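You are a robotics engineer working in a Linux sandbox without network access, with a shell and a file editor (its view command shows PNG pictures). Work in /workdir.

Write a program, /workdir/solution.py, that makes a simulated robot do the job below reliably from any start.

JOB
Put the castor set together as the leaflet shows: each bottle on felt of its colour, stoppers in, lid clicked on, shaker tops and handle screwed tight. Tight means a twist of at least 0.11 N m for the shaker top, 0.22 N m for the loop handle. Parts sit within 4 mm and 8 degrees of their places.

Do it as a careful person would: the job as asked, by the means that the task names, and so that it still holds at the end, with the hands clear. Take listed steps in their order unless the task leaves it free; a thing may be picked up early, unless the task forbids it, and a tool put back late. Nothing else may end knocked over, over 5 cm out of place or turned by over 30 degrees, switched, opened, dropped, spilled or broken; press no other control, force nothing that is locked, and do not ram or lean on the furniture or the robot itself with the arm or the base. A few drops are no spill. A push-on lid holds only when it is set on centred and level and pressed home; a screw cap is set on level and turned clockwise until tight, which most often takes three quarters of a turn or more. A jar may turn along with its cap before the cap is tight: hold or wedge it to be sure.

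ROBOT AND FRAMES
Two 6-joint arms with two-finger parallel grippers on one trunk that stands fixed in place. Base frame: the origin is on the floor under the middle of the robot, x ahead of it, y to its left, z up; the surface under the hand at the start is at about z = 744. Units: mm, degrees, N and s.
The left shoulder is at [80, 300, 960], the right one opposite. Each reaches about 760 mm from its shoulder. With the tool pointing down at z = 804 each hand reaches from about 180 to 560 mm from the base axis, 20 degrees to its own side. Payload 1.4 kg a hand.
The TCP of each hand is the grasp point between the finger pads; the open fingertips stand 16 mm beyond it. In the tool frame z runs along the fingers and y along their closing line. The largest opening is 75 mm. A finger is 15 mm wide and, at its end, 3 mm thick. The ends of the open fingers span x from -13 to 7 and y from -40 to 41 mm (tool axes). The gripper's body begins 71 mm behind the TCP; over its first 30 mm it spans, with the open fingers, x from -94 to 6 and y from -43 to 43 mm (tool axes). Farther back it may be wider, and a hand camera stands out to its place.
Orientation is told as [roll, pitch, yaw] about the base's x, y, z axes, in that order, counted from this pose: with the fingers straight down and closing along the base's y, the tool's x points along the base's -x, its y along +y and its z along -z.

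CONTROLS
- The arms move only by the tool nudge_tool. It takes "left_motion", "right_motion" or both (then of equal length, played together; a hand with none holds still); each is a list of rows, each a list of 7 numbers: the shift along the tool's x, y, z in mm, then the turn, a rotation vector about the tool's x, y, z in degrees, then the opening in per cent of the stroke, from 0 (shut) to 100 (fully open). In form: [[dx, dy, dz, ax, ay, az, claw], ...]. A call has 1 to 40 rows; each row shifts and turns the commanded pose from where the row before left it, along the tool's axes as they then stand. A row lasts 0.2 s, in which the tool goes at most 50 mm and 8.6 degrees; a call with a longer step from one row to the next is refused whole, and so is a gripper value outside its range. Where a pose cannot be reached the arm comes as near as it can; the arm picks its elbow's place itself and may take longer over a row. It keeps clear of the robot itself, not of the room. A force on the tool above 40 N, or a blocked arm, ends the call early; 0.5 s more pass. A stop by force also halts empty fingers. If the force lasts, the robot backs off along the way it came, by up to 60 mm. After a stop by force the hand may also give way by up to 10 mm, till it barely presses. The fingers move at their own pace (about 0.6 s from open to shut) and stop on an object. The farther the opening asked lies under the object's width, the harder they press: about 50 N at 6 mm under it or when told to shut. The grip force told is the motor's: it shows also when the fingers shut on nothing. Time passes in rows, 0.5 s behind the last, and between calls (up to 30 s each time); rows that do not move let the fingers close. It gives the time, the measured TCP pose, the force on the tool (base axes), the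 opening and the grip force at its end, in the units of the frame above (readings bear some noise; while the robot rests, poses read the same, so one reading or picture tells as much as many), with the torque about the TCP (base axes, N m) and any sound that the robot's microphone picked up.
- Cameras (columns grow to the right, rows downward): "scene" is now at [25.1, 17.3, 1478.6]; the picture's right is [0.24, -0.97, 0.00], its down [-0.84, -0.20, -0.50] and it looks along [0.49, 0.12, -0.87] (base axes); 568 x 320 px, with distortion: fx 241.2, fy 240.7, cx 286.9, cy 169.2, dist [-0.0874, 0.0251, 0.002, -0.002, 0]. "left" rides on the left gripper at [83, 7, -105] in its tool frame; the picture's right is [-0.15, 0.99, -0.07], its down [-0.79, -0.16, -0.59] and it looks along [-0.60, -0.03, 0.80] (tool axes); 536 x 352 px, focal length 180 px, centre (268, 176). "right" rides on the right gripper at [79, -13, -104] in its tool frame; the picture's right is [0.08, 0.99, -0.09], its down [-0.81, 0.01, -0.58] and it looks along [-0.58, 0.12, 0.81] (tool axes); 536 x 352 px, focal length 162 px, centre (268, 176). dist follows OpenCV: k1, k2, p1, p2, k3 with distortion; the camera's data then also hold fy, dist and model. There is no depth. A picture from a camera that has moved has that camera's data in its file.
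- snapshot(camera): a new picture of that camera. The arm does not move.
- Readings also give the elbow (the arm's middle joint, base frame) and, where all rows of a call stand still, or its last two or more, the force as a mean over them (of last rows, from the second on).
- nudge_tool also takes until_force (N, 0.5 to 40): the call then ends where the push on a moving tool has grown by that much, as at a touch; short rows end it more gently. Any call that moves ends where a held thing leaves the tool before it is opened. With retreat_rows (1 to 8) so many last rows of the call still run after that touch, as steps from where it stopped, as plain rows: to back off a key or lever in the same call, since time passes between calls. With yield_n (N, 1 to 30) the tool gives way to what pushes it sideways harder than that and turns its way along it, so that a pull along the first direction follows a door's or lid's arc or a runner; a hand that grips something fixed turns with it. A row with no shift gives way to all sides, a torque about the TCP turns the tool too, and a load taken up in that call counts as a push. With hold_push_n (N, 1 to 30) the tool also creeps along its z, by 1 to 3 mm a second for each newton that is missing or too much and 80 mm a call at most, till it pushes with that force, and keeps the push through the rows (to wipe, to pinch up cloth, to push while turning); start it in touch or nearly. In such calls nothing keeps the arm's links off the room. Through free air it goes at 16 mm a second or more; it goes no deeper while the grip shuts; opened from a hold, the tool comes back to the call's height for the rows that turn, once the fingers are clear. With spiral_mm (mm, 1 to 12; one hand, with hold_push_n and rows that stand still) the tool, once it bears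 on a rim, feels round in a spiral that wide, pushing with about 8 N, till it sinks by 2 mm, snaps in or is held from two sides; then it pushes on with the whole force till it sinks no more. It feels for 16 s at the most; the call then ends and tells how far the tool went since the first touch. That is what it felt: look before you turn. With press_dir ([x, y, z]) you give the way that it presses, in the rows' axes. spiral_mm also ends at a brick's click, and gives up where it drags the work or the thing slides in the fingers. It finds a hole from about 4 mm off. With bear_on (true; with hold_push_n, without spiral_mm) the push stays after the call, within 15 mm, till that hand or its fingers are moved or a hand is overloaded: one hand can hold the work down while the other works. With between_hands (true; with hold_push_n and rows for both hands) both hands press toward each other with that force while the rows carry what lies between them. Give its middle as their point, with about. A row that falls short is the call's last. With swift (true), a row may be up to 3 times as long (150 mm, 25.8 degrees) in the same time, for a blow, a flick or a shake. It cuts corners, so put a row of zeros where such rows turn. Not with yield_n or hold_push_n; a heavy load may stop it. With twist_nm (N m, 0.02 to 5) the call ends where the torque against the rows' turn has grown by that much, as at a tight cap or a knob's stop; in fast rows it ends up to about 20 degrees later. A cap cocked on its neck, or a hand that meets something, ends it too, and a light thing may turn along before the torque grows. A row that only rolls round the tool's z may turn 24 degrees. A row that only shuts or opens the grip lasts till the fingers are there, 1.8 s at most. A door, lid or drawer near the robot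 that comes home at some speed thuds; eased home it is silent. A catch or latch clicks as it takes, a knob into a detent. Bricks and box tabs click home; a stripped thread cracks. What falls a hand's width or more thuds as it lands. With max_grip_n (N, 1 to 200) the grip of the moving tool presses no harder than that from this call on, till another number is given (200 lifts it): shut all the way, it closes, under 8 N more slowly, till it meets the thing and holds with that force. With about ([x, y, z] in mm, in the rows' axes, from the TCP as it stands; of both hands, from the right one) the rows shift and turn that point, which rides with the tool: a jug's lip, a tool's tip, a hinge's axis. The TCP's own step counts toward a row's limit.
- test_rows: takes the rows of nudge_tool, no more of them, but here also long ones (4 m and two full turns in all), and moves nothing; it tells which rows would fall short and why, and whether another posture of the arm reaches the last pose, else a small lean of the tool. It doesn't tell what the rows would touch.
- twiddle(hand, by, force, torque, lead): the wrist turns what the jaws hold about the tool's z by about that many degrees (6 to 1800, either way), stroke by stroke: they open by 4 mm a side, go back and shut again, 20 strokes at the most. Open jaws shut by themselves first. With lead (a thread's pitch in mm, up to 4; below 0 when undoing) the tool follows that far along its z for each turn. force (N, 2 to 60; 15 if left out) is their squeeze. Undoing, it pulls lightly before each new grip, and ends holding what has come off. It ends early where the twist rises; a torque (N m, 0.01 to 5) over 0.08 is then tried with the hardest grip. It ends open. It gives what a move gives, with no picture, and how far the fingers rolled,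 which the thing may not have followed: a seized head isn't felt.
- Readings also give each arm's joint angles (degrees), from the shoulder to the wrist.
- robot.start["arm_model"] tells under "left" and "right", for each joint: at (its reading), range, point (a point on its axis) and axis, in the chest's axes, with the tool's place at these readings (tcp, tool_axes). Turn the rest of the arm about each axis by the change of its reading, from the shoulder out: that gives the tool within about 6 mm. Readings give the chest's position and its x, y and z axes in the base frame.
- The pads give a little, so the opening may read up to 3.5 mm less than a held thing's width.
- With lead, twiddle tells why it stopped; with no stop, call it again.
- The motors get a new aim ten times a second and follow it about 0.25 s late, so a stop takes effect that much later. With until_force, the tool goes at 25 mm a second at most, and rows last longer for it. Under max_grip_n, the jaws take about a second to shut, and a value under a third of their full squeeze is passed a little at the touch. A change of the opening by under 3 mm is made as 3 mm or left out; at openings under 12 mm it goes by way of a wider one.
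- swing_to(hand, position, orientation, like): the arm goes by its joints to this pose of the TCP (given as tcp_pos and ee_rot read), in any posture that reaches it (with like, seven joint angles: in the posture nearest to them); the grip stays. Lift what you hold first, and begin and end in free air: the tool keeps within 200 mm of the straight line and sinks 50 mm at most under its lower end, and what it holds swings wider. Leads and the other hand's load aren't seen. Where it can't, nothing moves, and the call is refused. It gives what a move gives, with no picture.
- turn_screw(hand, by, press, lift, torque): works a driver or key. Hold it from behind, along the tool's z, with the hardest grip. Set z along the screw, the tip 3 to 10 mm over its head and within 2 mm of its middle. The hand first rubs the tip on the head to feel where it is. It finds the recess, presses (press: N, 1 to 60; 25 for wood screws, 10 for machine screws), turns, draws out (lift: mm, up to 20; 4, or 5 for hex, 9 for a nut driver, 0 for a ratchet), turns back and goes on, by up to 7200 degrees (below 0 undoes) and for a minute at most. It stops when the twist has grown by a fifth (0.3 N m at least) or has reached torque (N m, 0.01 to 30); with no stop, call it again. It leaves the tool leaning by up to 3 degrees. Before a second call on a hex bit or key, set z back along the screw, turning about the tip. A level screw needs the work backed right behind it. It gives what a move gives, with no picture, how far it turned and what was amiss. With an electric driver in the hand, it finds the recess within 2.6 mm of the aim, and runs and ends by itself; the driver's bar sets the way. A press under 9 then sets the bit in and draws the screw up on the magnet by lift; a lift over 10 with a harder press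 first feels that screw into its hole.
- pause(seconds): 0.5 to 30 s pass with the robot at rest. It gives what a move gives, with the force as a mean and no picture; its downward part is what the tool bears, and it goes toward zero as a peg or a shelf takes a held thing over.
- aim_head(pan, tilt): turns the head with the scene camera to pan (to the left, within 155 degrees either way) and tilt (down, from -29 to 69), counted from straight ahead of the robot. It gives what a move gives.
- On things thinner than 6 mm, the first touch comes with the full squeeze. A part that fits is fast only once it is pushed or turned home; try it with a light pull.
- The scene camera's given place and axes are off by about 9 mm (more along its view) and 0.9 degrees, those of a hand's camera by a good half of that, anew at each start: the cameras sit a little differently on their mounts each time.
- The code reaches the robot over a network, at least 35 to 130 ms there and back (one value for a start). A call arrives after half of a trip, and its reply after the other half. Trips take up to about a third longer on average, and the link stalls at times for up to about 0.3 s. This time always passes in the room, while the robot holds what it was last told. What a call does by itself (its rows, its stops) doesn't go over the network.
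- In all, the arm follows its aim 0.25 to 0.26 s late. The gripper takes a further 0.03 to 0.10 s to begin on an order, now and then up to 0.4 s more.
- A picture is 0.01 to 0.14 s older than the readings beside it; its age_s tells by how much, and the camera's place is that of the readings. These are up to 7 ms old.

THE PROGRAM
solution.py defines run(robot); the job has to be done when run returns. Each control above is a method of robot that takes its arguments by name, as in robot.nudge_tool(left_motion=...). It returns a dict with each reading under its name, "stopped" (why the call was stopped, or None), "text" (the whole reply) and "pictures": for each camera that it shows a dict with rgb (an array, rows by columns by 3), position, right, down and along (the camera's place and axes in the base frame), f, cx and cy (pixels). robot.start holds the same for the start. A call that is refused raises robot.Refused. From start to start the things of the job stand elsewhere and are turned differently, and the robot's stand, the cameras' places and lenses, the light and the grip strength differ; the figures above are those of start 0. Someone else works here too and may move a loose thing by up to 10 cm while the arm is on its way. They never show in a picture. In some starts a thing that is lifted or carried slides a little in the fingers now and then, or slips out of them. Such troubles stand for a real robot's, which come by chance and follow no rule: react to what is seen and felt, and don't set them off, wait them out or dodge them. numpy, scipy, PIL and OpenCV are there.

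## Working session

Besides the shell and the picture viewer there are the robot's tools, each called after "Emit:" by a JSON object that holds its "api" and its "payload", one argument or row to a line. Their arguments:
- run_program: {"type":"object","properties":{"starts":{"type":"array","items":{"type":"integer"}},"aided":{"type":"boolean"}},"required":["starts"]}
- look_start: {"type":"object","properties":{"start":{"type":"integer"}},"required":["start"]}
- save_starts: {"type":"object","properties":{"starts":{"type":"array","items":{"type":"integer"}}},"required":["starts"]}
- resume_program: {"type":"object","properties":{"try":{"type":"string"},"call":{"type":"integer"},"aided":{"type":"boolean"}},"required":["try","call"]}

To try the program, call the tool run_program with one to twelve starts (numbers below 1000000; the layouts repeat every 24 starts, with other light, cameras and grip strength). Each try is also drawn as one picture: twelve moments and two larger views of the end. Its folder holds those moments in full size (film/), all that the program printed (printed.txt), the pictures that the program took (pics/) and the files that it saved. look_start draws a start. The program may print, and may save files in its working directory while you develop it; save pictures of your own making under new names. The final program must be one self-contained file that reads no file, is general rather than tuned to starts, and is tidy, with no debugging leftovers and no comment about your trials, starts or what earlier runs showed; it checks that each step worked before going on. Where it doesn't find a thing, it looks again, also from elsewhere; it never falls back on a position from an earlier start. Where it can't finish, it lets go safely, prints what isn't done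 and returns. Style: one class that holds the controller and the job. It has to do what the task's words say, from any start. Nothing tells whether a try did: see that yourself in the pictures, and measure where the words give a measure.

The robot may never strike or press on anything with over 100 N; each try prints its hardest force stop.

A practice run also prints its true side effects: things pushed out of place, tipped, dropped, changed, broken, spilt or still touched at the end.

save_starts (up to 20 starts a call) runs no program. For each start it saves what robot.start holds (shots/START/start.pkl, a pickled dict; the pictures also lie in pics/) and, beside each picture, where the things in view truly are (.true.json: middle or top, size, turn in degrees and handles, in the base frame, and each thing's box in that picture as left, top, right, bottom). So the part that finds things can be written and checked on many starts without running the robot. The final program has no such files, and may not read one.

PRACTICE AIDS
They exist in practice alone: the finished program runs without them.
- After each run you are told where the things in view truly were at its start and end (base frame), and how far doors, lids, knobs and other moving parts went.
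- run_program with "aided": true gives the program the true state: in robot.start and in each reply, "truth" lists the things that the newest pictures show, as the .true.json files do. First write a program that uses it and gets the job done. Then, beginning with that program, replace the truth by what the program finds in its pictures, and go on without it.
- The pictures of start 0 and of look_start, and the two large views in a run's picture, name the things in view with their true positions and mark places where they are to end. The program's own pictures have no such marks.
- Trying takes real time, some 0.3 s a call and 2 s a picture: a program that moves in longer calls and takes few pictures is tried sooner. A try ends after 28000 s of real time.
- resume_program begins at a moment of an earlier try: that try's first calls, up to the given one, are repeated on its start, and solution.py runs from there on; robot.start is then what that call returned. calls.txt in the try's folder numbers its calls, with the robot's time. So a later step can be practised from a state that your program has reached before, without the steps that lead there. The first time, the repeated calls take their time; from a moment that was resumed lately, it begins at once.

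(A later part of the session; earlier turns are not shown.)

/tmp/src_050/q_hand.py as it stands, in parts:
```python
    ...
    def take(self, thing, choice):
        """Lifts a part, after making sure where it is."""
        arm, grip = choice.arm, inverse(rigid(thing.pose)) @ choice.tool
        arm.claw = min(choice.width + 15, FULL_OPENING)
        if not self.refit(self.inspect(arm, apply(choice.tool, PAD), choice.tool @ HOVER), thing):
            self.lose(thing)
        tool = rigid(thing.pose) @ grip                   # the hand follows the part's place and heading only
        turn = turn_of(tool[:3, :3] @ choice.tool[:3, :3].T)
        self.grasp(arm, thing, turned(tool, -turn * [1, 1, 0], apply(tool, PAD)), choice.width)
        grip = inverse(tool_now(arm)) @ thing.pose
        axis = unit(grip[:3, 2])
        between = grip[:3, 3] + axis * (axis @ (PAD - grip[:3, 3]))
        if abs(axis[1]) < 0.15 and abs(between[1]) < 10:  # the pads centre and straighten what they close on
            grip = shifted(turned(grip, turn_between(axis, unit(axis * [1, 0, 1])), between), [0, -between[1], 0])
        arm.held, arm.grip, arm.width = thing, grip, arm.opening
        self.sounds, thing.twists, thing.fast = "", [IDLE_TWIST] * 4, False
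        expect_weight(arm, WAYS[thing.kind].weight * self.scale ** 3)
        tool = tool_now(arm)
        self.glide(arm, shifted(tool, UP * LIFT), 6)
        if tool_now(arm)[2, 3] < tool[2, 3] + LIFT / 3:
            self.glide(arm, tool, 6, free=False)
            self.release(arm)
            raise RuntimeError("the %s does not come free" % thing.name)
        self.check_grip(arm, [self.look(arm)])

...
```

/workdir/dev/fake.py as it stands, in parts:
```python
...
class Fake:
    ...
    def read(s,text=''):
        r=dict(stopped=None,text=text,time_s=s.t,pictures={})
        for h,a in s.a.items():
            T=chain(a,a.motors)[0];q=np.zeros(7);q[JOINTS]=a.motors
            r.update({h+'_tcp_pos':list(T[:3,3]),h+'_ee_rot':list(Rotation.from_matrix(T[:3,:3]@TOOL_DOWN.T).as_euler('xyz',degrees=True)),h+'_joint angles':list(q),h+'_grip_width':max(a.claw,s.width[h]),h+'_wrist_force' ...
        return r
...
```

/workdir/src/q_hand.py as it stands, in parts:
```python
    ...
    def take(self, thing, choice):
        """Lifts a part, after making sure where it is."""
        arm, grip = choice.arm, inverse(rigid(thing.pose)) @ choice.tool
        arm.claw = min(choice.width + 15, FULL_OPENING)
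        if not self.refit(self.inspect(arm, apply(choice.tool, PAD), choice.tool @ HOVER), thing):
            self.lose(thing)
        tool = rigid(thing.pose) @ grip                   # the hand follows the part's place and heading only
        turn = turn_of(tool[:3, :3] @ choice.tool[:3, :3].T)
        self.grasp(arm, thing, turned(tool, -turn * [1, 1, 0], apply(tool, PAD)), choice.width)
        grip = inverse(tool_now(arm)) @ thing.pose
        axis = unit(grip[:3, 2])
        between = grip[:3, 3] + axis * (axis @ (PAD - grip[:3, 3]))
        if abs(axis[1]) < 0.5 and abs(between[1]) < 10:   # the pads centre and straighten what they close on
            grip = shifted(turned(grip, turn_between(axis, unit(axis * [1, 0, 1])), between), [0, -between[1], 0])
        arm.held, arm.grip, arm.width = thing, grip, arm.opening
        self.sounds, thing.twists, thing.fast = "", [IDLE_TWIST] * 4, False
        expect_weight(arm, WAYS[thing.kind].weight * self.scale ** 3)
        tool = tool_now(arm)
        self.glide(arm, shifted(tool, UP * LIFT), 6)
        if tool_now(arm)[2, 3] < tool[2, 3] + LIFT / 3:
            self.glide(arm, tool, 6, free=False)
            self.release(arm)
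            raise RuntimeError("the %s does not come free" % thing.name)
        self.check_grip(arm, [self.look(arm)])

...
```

```bash
cd /workdir; cat src/n_survey.py
```

```text
    # ------------------------------------------------------------ looking around

    def look(self, arm):
        """A picture of a hand's camera; what the hand holds is masked, except in its attribute in_hand."""
        view = make_view(self.robot.snapshot(camera=arm.hand)["pictures"][arm.hand], arm)
        if arm.held:
            split_view(view, arm.held.shape, view.tool @ arm.grip, self.around(view.tool[:3, 3]))
        return view

    def visit(self, arm, stops, last=None):
        """Takes a picture at each set of link angles that the arm finds a way to."""
        stops, views = list(stops), []
        while stops:
            ahead = length((np.array(stops) - arm.motors) * SWING)
            stop = stops.pop(np.argmin(ahead if last is None else ahead - length((np.array(stops) - last) * SWING)))
            if self.travel(arm, stop, needed=False):
                views.append(self.look(arm))
        return views

    def tour(self, arm, count, spots, views, forward=(230, 620), tilts=(-30, 45), rivals=20):
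        """Adds pictures of the spots to the views, from varied poses above everything that stands on the table."""
        draw, cargo = self.random.uniform, cargo_of(arm)
        tips = (draw(*np.transpose([forward, (-70, 520), (170, 255)]), (600, 3)) * [1, SIDE[arm.hand], 1]
                + UP * self.table)
        poses = np.array([pose_of(tip, tool_axes(heading(tip - arm.points[0]) + draw(-75, 75),
                                                 draw(*tilts), draw(-25, 25))) for tip in tips])
        stops = solve_joints(arm, poses, 6)
        free = self.clearance(arm, stops, self.obstacles(arm), arm.claw, cargo) > 40
        free = np.nonzero(free & (tips @ self.back[:3] > self.back[3]))[0]
        seen, chosen = sum(sight(view.tool, spots) for view in views), []
        for group in np.array_split(free[:rivals * count], count):
            if len(group):
                best = max(group, key=lambda i: np.sum(sight(poses[i], spots) / (0.5 + seen) ** 2))
                seen = seen + sight(poses[best], spots)
                chosen.append(stops[best])
        views += self.visit(arm, chosen)

    def viewpoints(self, arm, spot, near, count, distance=70, floor=0.0, along=(0, 0, 0)):
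        """Link angles near a given set, at which the camera sees a spot from other sides, best along a line."""
        tilt, azimuth, back = box(range(-30, 71, 20), range(0, 360, 24), distance + vec(0, 45, 100, 170)).T
        axes = tool_axes(azimuth, tilt)
        poses = pose_of(spot - axes[..., 0] * 25 - axes[..., 2] * back[:, None], axes)
        stops = solve_joints(arm, poses, 6)
        free = self.clearance(arm, stops, self.obstacles(arm), arm.claw, cargo_of(arm)) > 25
        free &= (poses[:, 2] @ np.c_[[0, 0, 16, 1], arm.mount[:, 3], [-94, 0, -70, 1]]).min(1) > floor + 20
        if arm.held and arm.held.kind in BOTTLES:         # open bottles are carried upright
            free &= (poses @ rigid(arm.grip))[:, 2, 2] > 0.96
        stops, eyes = stops[free], apply(poses[free], arm.mount[:3, 3]) - spot
        # The calibration holds less well with a nearly straight elbow, or with the wrist turned far aside.
        cost = (length(eyes) / 6 + length((stops - near) * SWING) / 7 - 60 * abs(unit(eyes) @ along)
                + np.maximum(50 - stops[:, 2], 0) + np.maximum(abs(stops[:, 4] - 90) - 55, 0) / 2)
        taken, chosen = [apply(tool_at(arm, near), arm.mount[:3, 3]) - spot], []
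        for _ in range(min(count, len(stops))):
            apart = np.degrees(np.arccos(np.clip(unit(eyes) @ unit(np.array(taken)).T, -1, 1))).min(1)
            best = (np.minimum(apart, 50) - cost).argmax()
            taken.append(eyes[best])
            chosen.append(stops[best])
        return chosen

    def survey(self):
        """Calibrates the arms, first from close by and then from as far out as the leaflet allows."""
        arms, views = list(self.arms.values()), self.views
        for arm in arms:
            self.tour(arm, 16, spread(WORK_AREA, 40, self.table), views, (290, 460), (-20, 30), 3)
        self.find_leaflet(calibrate(arms, views, True))
        for arm in arms[::-1]:
            self.tour(arm, 7, self.table_spots(30), views, (470, 680), (0, 45), 3)
            self.tour(arm, 5, self.table_spots(30), views)
        calibrate(arms, views, False)

    def take_stock(self):
        """Finds the stand, which gives the table's height and the set's size, and then all other parts."""
        stand, views = self.things["stand"], self.views
        for attempt in range(4):
            for arm in self.arms.values() if attempt else ():
                self.tour(arm, 5, self.table_spots(30), views)
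            if stand.pose is None:
                fit = find_stand(views, self.table_spots(MAP_STEP))
                if fit.score < WAYS["stand"].least_score:
                    continue
                self.scale = float(length(fit.pose[:3, 0]))
                stand.pose = plumb(fit.pose)
                self.level_table(unit(fit.pose[:3, 2]), fit.pose[:3, 3])
            self.detect(views, self.table_spots(3, SEARCH_AREA if attempt else WORK_AREA))
            if len(self.known()) == len(PARTS):
                break
        if any(self.things[name].pose is None for name in ("stand", "frame")):
            raise RuntimeError("the stand and the frame were not both found")
        feet = np.array([thing.pose[:3, 3] for thing in self.known() if abs(thing.pose[2, 3] - self.table) < 6])
        spans = feet - feet.mean(0)
        slope = np.linalg.solve(spans[:, :2].T @ spans[:, :2] + 200 ** 2 * np.eye(2), spans[:, :2].T @ spans[:, 2])
        self.level_table(unit(np.r_[-slope, 1]), feet.mean(0))
        self.mark_ground()
        views.clear()

    def find_leaflet(self, points):
        """Adds the leaflet to the scenery; its line marks the back of the table."""
        x, y, z = points.T
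        normal, face = fit_plane(points[(x > 450) & (x < 1100) & (abs(y) < 650) & (abs(z - self.table - 170) < 120)], 4)
        across = unit(np.cross(UP, normal))
        slope = np.cross(normal, across)
        ends = np.percentile(face @ across, [1, 99])
        foot = face.mean(0) + across * (ends.mean() - face.mean(0) @ across)
        foot -= slope * (foot[2] - self.table) / slope[2]
        half = max(np.ptp(ends) / 2 + 20, LEAFLET[0] - np.ptp(ends) / 2)
        self.leaflet = foot + box((-half, half), (-10, LEAFLET[1]), (-4, 0)) @ np.array([across, slope, normal])
        self.scenery = np.vstack([self.scenery, skin_of([self.leaflet], 5)])
        front = unit(normal * [1, 1, 0])
        self.back = np.r_[front, front @ foot + 30]

    def level_table(self, normal, about):
        """Turns the frame of reference until the table, which has this normal, is level in it."""
        change = turned(np.eye(4), turn_between(normal, UP), about)
        for arm in self.arms.values():
            base = change @ arm_base(arm)
            arm.cal[BASE_TURN], arm.cal[BASE_SHIFT] = turn_of(base[:3, :3]), apply(base, arm.points[0]) - arm.points[0]
        for view in self.views:
            place_view(view)
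        for thing in self.known():
            thing.pose[:3, 3] = apply(change, thing.pose[:3, 3])
        self.table = about[2]

    def known(self, *without):
        return [thing for thing in self.things.values()
                if thing.pose is not None and all(thing is not x for x in without)]

    def lost(self):
        return [thing for thing in self.things.values() if thing.pose is None and thing.last_pose is not None]

    def around(self, spot, *without):
        held = [arm.held for arm in self.arms.values()]
        return [thing for thing in self.known(*without, *held) if length(thing.pose[:2, 3] - spot[:2]) < 190]

    def table_spots(self, step, area=WORK_AREA):
        """A grid over all that may be table."""
        spots = spread(area, step, self.table)
        ahead = spots @ self.back[:3] - self.back[3]
        return free_spots(spots[(ahead > -70) & (ahead < TABLE_DEPTH)], [self.leaflet], 5)

    def mark_ground(self):
        """Notes the points between which there surely is table, as something stands on each of them."""
        points = np.vstack([self.leaflet, *map(skin_now, self.known())])
        self.ground = points[points[:, 2] < self.table + 30]

    def sightings(self, views, kinds, spots, lying):
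        """Pairs of a fit and a missing part, of kinds that look alike, which the fit may show; the best come first."""
        wanted = [thing for thing in self.things.values() if thing.kind in kinds and thing.pose is None]
        free, holder = free_spots(spots, map(skin_now, self.known()), 5), self.things["holder"].pose
        if "stopper" in kinds and holder is not None and not lying:
            free = np.vstack([free, apply(holder, spread(((-99, -30), (99, 30)), 3, 12))])
        poses, finds = [], []
        for kind in sorted({thing.kind for thing in wanted}) if len(free) else ():
            self.note(self.robot.pause(seconds=0.5))      # scans take long, and the link must not fall silent
            for pose in rough_poses(views, kind, self.scale, free, 6, lying or kind == "handle"):
                if all(length(pose[:3, 3] - other[:3, 3]) > 4 for other in poses):
                    poses.append(pose)
        for pose in poses:
            colour = body_colour(views, pose)
            names = [name for name, kind in PARTS.items()
                     if kind in kinds and (kinds != BOTTLES or name.startswith(colour))]
            fits = {kind: refine(views, kind, pose, self.around(pose[:3, 3])) for kind in set(map(PARTS.get, names))}
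            kind = max(fits, key=lambda k: fits[k].score)
            finds += [(fits[kind], thing) for thing in wanted if thing.name in names and thing.kind == kind]
        return sorted(finds, key=lambda find: -merit(find[0]))

    def detect(self, views, spots, lying=False, needed=1.0):
        """Looks among the spots for every part whose place is not known.  Returns all sightings, also faint ones."""
        finds = []
        for kinds in LOOKALIKES:
            for fit, thing in self.sightings(views, kinds, spots, lying):
                taken = [middle_of(other.kind, other.pose) for other in self.known() if other.kind in kinds]
                if all(length(spot - middle_of(thing.kind, fit.pose)) > 24 for spot in taken):
                    finds.append((fit, thing))
                    if thing.pose is None and evidence(fit, thing.kind) > needed:
                        thing.pose = fit.pose
        return finds

    def forget(self, thing):
        thing.last_pose, thing.pose, thing.done = thing.pose, None, False

    def lose(self, thing, how="is not where it was"):
        self.forget(thing)
        raise RuntimeError("the %s %s" % (thing.name, how))

    def views_about(self, spot):
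        """Pictures of a part of the table, from above all that may stand there."""
        arm = min(self.arms.values(), key=lambda arm: (not arm.held, length(arm.points[0] - spot)))
        spot = vec(*spot[:2], np.clip(spot[2] - self.table, 40, 130) + self.table)
        near = np.r_[heading(spot - arm.points[0]) * np.sign(arm.axes[0, 2]), STRAIGHT_AHEAD[1:] + [20, 0, 60, 0, 0]]
        return self.visit(arm, self.viewpoints(arm, spot, near, 5, 130, self.floor(arm)))

    def search(self, thing):
        """Looks for a part that is not where it was: first close by, then all over the table.

        Faint sightings get a closer look, and one that stays faint is only taken when there is no other.
        """
        spots, stand = self.table_spots(3, SEARCH_AREA), self.things["stand"]

        def spots_about(pose, radius):
            return spots[length((spots - middle_of(thing.kind, pose))[:, :2]) < radius + thing.shape.height / 2]

        before = stand.pose if thing.last_pose is None else thing.last_pose
        views, area = self.views_about(middle_of(thing.kind, before)), spots_about(before, 130)
        for wide, needed in ((not views, CLEARLY), (True, CLEARLY), (True, CLEARLY), (False, 1.0)):
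            for arm in self.arms.values() if wide else ():
                self.tour(arm, 8, self.table_spots(30), views)
                area = spots
            self.follow_stand(views)
            if thing is not stand and thing.last_pose is not None:
                self.recall(views, thing, needed)
            faint = [fit for lying in (False, True) if thing.pose is None
                     for fit, part in self.detect(views, area, lying, needed) if part is thing]
            for fit in sorted(faint, key=lambda fit: -evidence(fit, thing.kind) - 0.3 * upright(fit.pose))[:3]:
                if thing.pose is None and evidence(fit, thing.kind) > (0.55 if upright(fit.pose) else 0.85):
                    self.detect(self.views_about(middle_of(thing.kind, fit.pose)), spots_about(fit.pose, 15),
                                not upright(fit.pose), needed)
            if thing.pose is not None:
                return
        thing.tries += 2
        raise RuntimeError("the %s cannot be found" % thing.name)

    def follow_stand(self, views):
        """Finds the stand again if it has been moved; what is set on it has gone along."""
        stand, parts = self.things["stand"], [part for part in self.known() if part.done]
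        before = stand.last_pose if stand.pose is None else stand.pose
        if len(parts) > 1:                                # the bottles hide the stand, so all are fitted as one
            shape = joined([stand.shape] + [part.shape for part in parts],
                           [np.eye(4)] + [inverse(before) @ part.pose for part in parts])
            moved = likeliest(views, shape, before @ spins(np.arange(-40, 41, 8)), spread(MOVE_AREA, 3, 0), 3)
            near, *fits = (fit_shape(best_views(views, pose[:3, 3]), shape, pose, [4, 4, 4, 0, 0, 5])
                           for pose in [before] + moved)
            fits, least = [fit for fit in fits if fit.count > 3000], SET_SCORE
        else:
            near, *fits = (refine(views, "stand", before, self.around(before[:3, 3], stand), mm) for mm in (3, 12))
            least = WAYS["stand"].least_score
            if fits[0].score < 1.6 * least:
                fits.append(find_stand(views, self.table_spots(MAP_STEP), self.scale))
        fit = max(fits, key=lambda fit: fit.score, default=None)
        if fit and fit.score > 1.3 * max(least, 0 if stand.pose is None else near.score):
            stand.pose = before
            change = shifted(fit.pose, UP * (before - fit.pose)[2, 3]) @ inverse(before)
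            for part in [stand] + parts:
                part.pose = change @ part.pose

    def near_goal(self, thing, pose):
        return thing.name in STEPS and length((pose - self.goal_of(thing))[:2, 3]) < 40

    def leaning_fits(self, views, thing, pose):
        """A list with the fit of a bottle, or of its cap, that leans in its ring; empty if it does not."""
        if not self.near_goal(thing, pose) or self.ring_of(thing) is None:
            return []
        ring = self.ring_of(thing)
        fit = fit_shape(best_views(views, ring), thing.shape, self.goal_of(thing), [2, 2, 4, 14, 14],
                        self.around(ring, thing), ring)
        fit.score *= 0.85                                 # it has more freedom than an upright fit
        return [fit] if lean_of(fit.pose) > 7 else []

    def recall(self, views, thing, needed):
        """Tries the places that are known for a lost part: where it was and, if that was close by, its seat."""
        seated = self.near_goal(thing, thing.last_pose)
        poses = [thing.last_pose] + ([self.goal_of(thing)] if seated else [])
        fits = [refine(views, thing.kind, pose, self.around(pose[:3, 3]), 10) for pose in poses]
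        best = max(fits + self.leaning_fits(views, thing, thing.last_pose), key=lambda fit: fit.score)
        likely = seated and upright(best.pose) and thing.kind != "stopper"   # any pattern may pass for clear glass
        if evidence(best, thing.kind) > (0.6 if thing.fast else 0.95 if likely else needed):
            thing.pose = best.pose

    def refit(self, views, thing, strict=True):
        """Fits a part anew.  Returns whether the views (if strict, the last one too) show it where it was."""
        others = self.around(thing.pose[:3, 3], thing)
        fits = [refine(views, thing.kind, thing.pose, others, 8)]
        fits += self.leaning_fits(views, thing, thing.pose) if thing.kind in BOTTLES else []
        fit = max(fits, key=lambda fit: fit.score)
        latest = support(views[-1], thing.shape, fit.pose, others) if strict else None
        there = (fit is fits[0] and min(fit.score, latest or 1) > 0.7 * WAYS[thing.kind].least_score
                 and length((fit.pose - thing.pose)[:2, 3]) < (6 if strict else 9))
        if there:
            thing.pose = fit.pose
        return there

    def refit_base(self, views, base):
        """Makes sure where a part is that another is to be set on."""
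        caps = [part for part in self.known() if part.done and PARTS[STEPS[part.name]] in BOTTLES]
        if base.kind == "frame" and len(caps) > 2:        # the bottles hide the frame, but their caps show its place
            poses = [shifted(cap.pose, (self.ring_of(cap) - cap.pose[:3, 3]) * [1, 1, 0]) for cap in caps]
            shape = joined([cap.shape for cap in caps], inverse(base.pose) @ poses)
            fit = fit_shape(views, shape, base.pose, [8, 8, 3, 0, 0, 6])
            if fit.score > SET_SCORE:
                base.pose = fit.pose
                return
        expected = self.goal_of(base) if base.kind in BOTTLES else base.pose
        if not self.refit(views, base):                   # a frame full of bottles moves only with the stand
            self.lose(self.things["stand"] if base.kind == "frame" and caps else base)
        if base.done:                                     # what holds it tells its place as well as the pictures do
            base.pose[:3, 3] = (base.pose + expected)[:3, 3] / 2

    def inspect(self, arm, spot, tool, count=2):
        """Pictures of a spot from several sides; the last is taken with the tool at the given pose."""
        last = solve_joints(arm, tool, 0)
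        if np.isnan(last[0]):
            raise RuntimeError("a pose is out of reach")
        views = self.visit(arm, self.viewpoints(arm, spot, last, count), last)
        self.travel(arm, last)
        return views + [self.look(arm)]
```

```bash
cd /workdir; export OPENBLAS_NUM_THREADS=1; cp src/p_plan.py dev/p_plan_skew.bak; cp /tmp/src_050/p_plan.py src/p_plan.py
python3 - <<'E'
p='src/q_hand.py';s=open(p).read()
s=s.replace('if abs(axis[1]) < 0.5 and abs(between[1]) < 10:   # the','if abs(axis[1]) < 0.15 and abs(between[1]) < 10:  # the');open(p,'w').write(s)
E
./mk.sh; awk 'length>120' solution.py; wc -l solution.py; python3 -m pyflakes solution.py 2>/dev/null; cat src/m_control.py; cd dev; time python3 smoke.py 10 0.0 | tail -5
```

```text
2206 solution.py
2206 solution.py
class CastorJob:
    """Controls both arms and does the job.  A step that cannot go on raises RuntimeError."""

    def __init__(self, robot):
        self.robot = robot
        self.mishaps = (RuntimeError, ValueError, robot.Refused)
        self.arms = {hand: make_arm(robot.start, hand) for hand in HANDS}
        self.reading = robot.start
        self.sounds = ""
        self.random = np.random.default_rng(1)
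        self.table, self.scale = 744.0, 1.0
        self.things = {name: Record(name=name, kind=kind, shape=SHAPES[kind], pose=None, last_pose=None,
                                    fast=False, done=False, tries=0, twists=[IDLE_TWIST] * 4)
                       for name, kind in PARTS.items()}
        self.views, self.leaflet, self.ground = [], None, None
        self.back = vec(-1, 0, 0, -500)
        self.scenery = skin_of([box((100, 178), (-520, 520), (790, 895))] + [
            lathe([(55, -20), (55, 90)], arm.points[0])[0] for arm in self.arms.values()], 12)

    # ------------------------------------------------------------ moving the arms

    def note(self, reading):
        self.reading = reading
        self.sounds += reading["text"]
        for arm in self.arms.values():
            arm.motors, arm.opening = read_motors(arm, reading), reading[arm.hand + "_grip_width"]

    def drive(self, arm, aims, still=0):
        """Gives the motors one aim per row.  Returns False if the robot cut the motion short."""
        rows = []
        for arm.aim in aims:
            start, end = arm.command, chain(arm, arm.aim)[0]
            step = inverse(start) @ end
            count = int(max(length(step[:3, 3]) / 49, length(turn_of(step[:3, :3])) / 8.5)) + 1
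            for pose in blend(start, end, np.arange(1, count + 1) / count):
                step = inverse(arm.command) @ pose
                shift, turn = step[:3, 3].round(1), turn_of(step[:3, :3]).round(2)   # the robot takes them no finer
                arm.command = arm.command @ pose_of(shift, rotation(turn))
                rows.append([*shift, *turn])
        rows = [[*map(float, row), float(100 * arm.claw / FULL_OPENING)] for row in rows + [[0] * 6] * still]
        whole = True
        while rows and whole:
            self.note(self.robot.nudge_tool(**{arm.hand + "_motion": rows[:40]}))
            rows = rows[40:]
            if self.reading["stopped"] or any(word in self.reading["text"] for word in ("out of reach", "would meet")):
                self.take_command()
                whole = False
        if arm.held and arm.opening < 4:
            self.carried(arm)[2, 3] = self.table
            thing, arm.held = arm.held, None
            expect_weight(arm, 0)
            self.lose(thing, "has slipped out of the fingers")
        return whole

    def take_command(self):
        """Makes the commanded poses known again after the robot has changed them."""
        for hand, arm in self.arms.items():
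            arm.aim, arm.command = arm.motors.copy(), read_pose(self.reading, hand)
            self.note(self.robot.swing_to(hand=hand, position=self.reading[hand + "_tcp_pos"],
                                          orientation=self.reading[hand + "_ee_rot"]))

    def follow(self, arm, path, still=2, force=0.0, free=True):
        """Moves through link angles, one set per row, with each motor leading by its friction."""
        aims, reached, run = [], joints_now(arm), np.zeros(6)
        for q in path:
            moves = np.abs(q - reached) > np.where(arm.way * (q - reached) > 0, 0.03, 0.15)
            way = np.where(moves, np.sign(q - reached), arm.way)
            run = run * (way == arm.way) + moves * np.abs(q - reached)
            arm.way, reached = way, np.where(moves, q, reached)
            lead = way * friction(arm, q) * np.where(run > 0, 1, HOLDING_LEAD)
            aims.append(aim_for(arm, q, lead + (push_lag(arm, q, -UP * force, PAD) if force else 0)))
        doubt = min(np.abs(path[-1] - joints_now(arm)).max() / 20, 1)
        arm.lag_doubt += doubt * np.diag(np.r_[np.full(6, 0.04), 0.04, 0.1, 0.1, 0.1, 0.05, 0.05, 0] ** 2)
        done = self.drive(arm, aims, still)
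        if done and free and still:
            learn_lags(arm, run > RUN_UP)
        return done

    def glide(self, arm, goal, speed=8.0, **options):
        """Moves the tool along a straight line, at about that many mm per row."""
        now = tool_now(arm)
        far = max(length(goal[:3, 3] - now[:3, 3]), 3 * length(turn_of(goal[:3, :3] @ now[:3, :3].T)))
        path = solve_joints(arm, blend(now, goal, eased(far / speed)), -3)
        if np.isnan(path).any():
            raise RuntimeError("a pose is out of reach")
        return self.follow(arm, path, **options)

    def settle(self, arm, goal, local=PAD, within=1.0, tries=7, fresh=False):
        """Brings a point of the tool to within so many mm sideways of where the goal has it.

        A sticking joint makes no small steps, so the joints that are off back away and come again.
        """
        q = solve_joints(arm, goal, -3)
        if np.isnan(q[0]):
            raise RuntimeError("a pose is out of reach")
        jac = tool_jacobian(arm, q, local)
        step, allowed = run_up(jac), vec(within, within, within + 0.7, 1.2, 1.2, 1.2)
        for attempt in range(tries):
            now = joints_now(arm)
            off = sum(group * (length(jac @ ((q - now) * group) / allowed) > 1 or fresh and not attempt)
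                      for group in (PITCH_JOINTS, ~PITCH_JOINTS)) > 0
            if not off.any():
                break
            arm.way = np.where(off, np.sign(step), arm.way)
            lead = arm.way * friction(arm, q)
            aims = [aim_for(arm, np.where(off, q - step * back, now), lead * np.where(off, side, HOLDING_LEAD))
                    for back, side in ((1, -1), (1, -1), (1, 1), (0, 1))]
            if self.drive(arm, aims, 2):
                learn_lags(arm, off)
        return jac @ (q - joints_now(arm))

    def bear(self, arm, force=0.0, still=1):
        """Presses down with a force without moving; with none, the arm rests on its friction."""
        q = joints_now(arm)
        aim = aim_for(arm, q, push_lag(arm, q, -UP * force, PAD) + self.holding_lead(arm) * ~PITCH_JOINTS)
        self.drive(arm, np.linspace(arm.aim, aim, 2 + int(force / 8))[1:], still)

    def holding_lead(self, arm):
        return HOLDING_LEAD * arm.way * friction(arm, arm.motors)

    def dip(self, arm, depth):
        """Lowers the tool by the shoulder alone, which keeps it on its line."""
        q, lead = joints_now(arm), self.holding_lead(arm)
        rate = tool_jacobian(arm, q)[2, 1]
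        q[1] -= depth / rate
        for extra in (0.1, 0.5, 1.0):
            arm.way[1], lead[1] = 1, friction(arm, q)[1] + extra
            if not self.drive(arm, [aim_for(arm, q, lead)], 1) or (joints_now(arm)[1] - q[1]) * rate < 1:
                break

    def press(self, arm, tool, force, push=2.0):
        """Pushes down along the upright through a tool pose, harder while nothing gives; returns the height left."""
        left = tool_now(arm)[2, 3] - tool[2, 3]
        while push < force + 3 and left > -leeway(force) and SNAP not in self.sounds:
            q, lower = solve_joints(arm, shifted(tool, np.outer([left, left - 1], UP)), -3)
            if np.isnan(q + lower).any() or length(apply(tool_now(arm), PAD)[:2] - apply(tool, PAD)[:2]) > 8:
                break
            arm.way = np.where(PITCH_JOINTS, np.sign(lower - q), arm.way)
            lead = arm.way * friction(arm, q) * PRESSING_LEAD + push_lag(arm, q, -UP * min(push, force), PAD)
            if not self.drive(arm, [aim_for(arm, q, lead)]):
                break
            before, left = left, tool_now(arm)[2, 3] - tool[2, 3]
            push += 3 * (before - left < 0.8)
        return left

    def set_claw(self, arm, opening):
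        arm.claw = float(np.clip(opening, 0, FULL_OPENING))
        self.drive(arm, [], 2)

    # ------------------------------------------------------------ keeping clear

    def obstacles(self, arm, *without, more=()):
        """All that an arm could touch; the other arm gives way to it unless that holds something."""
        other = self.arms[OTHER[arm.hand]]
        centres, radii = arm_balls(other, (joints_now(other) if other.held else PARKED)[None], other.opening)
        shell = unit(box(*[(-1, -0.3, 0.3, 1)] * 3))
        clouds = [skin_now(thing) for thing in self.known(arm.held, *without)]
        clouds += [apply(thing.last_pose, thing.shape.skin) for thing in self.lost()]
        return cKDTree(np.vstack(clouds + [*more, self.scenery,
                                           *(centres[0, :, None] + radii[:, None, None] * shell)[radii > 9]]))

    def clearance(self, arm, path, obstacles, opening, cargo=()):
        """Room around the arm at each set of link angles; -1000 where these are out of reach."""
        room = np.full(path.shape[:-1], -1000.0)
        valid = ~np.isnan(path[..., 0])
        if valid.any():
            centres, radii = arm_balls(arm, path[valid], opening, cargo)
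            gaps = np.minimum(obstacles.query(centres, 1, 0.05, distance_upper_bound=70)[0],
                              centres[..., 2] - self.table + TABLE_LEEWAY)
            room[valid] = (gaps - radii).min(1)
        return room

    def floor(self, arm):
        """The height above which an arm meets no loose part, wherever that has got to."""
        return 10 + max(self.table + thing.shape.height * self.scale if thing.pose is None
                        else skin_now(thing)[:, 2].max()
                        for thing in self.things.values() if not thing.done and thing is not arm.held)

    def waypoints(self, arm, q, more):
        """Link angles above and beside a given set, through which a way may lead; some more are drawn at random."""
        inwards = -bearing(q[0] * arm.axes[0, 2])
        shifts = np.vstack([DETOURS, self.random.uniform([10, -40, -90], [190, 130, 90], (more, 3))])
        nodes = solve_joints(arm, shifted(tool_at(arm, q), shifts @ [UP, inwards, np.cross(UP, inwards)]))
        return np.vstack([nodes[~np.isnan(nodes[:, 0])], np.r_[q[0], PARKED[1:]]])

    def find_route(self, arm, goal, more, caution):
        """Corner points, as link angles, of the shortest free way to the goal, if there is one."""
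        ends, opening = np.array([joints_now(arm), goal]), arm.opening if arm.held else arm.claw
        obstacles, cargo = self.obstacles(arm), cargo_of(arm)
        nodes = np.vstack([self.waypoints(arm, q, more) for q in ends])
        nodes = np.vstack([ends, nodes[self.clearance(arm, nodes, obstacles, opening, cargo) > 10 * caution]])
        tips = tool_at(arm, ends)[:, :3, 3]
        room = np.minimum(self.clearance(arm, ends, obstacles, opening, cargo), 14 * caution)
        cost = length((nodes[:, None] - nodes) * SWING) + 3
        floor, risk, checked = self.floor(arm), 0.4 if len(self.known()) == len(PARTS) else 2, set()
        while len(checked) < 300:
            before, route = dijkstra(cost, indices=0, return_predecessors=True)[1], [1]
            if before[1] < 0:
                break
            while route[0]:
                route.insert(0, before[route[0]])
            if checked >= set(zip(route, route[1:])):
                return nodes[route]
            leg = min(set(zip(route, route[1:])) - checked)
            checked.add(leg)
            path = np.linspace(*nodes[list(leg)], int(cost[leg] / 1.7) + 2)
            way = tool_at(arm, path)[:, :3, 3]
            needed = (room - 2 + 0.3 * caution * np.maximum(length(way[:, None] - tips) - 25, 0)).min(1)
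            centres, radii = arm_balls(arm, path[1:], opening, cargo)
            # Loose things may have been moved, so ways that pass over all of them are preferred.
            cost[leg] += risk * length(np.diff(way[:, :2], axis=0))[(centres[..., 2] - radii).min(1) < floor].sum()
            if (self.clearance(arm, path, obstacles, opening, cargo) < np.minimum(needed, 28 * caution)).any():
                cost[leg] = cost[leg[::-1]] = np.inf
        return None

    def travel(self, arm, goal, still=3, needed=True):
        """Takes the arm to link angles or a tool pose, around whatever is in the way."""
        other = self.arms[OTHER[arm.hand]]
        if goal is not PARKED and not other.held:
            self.park(other)
        goal = goal if goal.ndim == 1 else solve_joints(arm, goal, 0)
        routes = (self.find_route(arm, goal, *effort) for effort in ((0, 1), (24, 0.7), (24, 0.3))
                  if not np.isnan(goal[0]))
        corners = next((route for route in routes if route is not None), None)
        if corners is None:
            if needed:
                raise RuntimeError("there is no free way for the %s arm" % arm.hand)
            return False
        path = np.vstack([a + (b - a) * eased(length((b - a) * SWING) / 5)[:, None]
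                          for a, b in zip(corners, corners[1:])])
        if not self.follow(arm, path, still):
            self.follow(arm, path[length(path - joints_now(arm)).argmin()::-1][:4])
            raise RuntimeError("the %s arm was stopped on its way" % arm.hand)
        return True

    def park(self, arm):
        if np.abs(joints_now(arm) - PARKED).max() > 6:
            self.travel(arm, PARKED, 0)

The castor set is assembled.
real 118.17227792739868 sim 1404.9000000001276 calls 669
real	1m59.222s
user	1m58.459s
sys	0m0.631s
```

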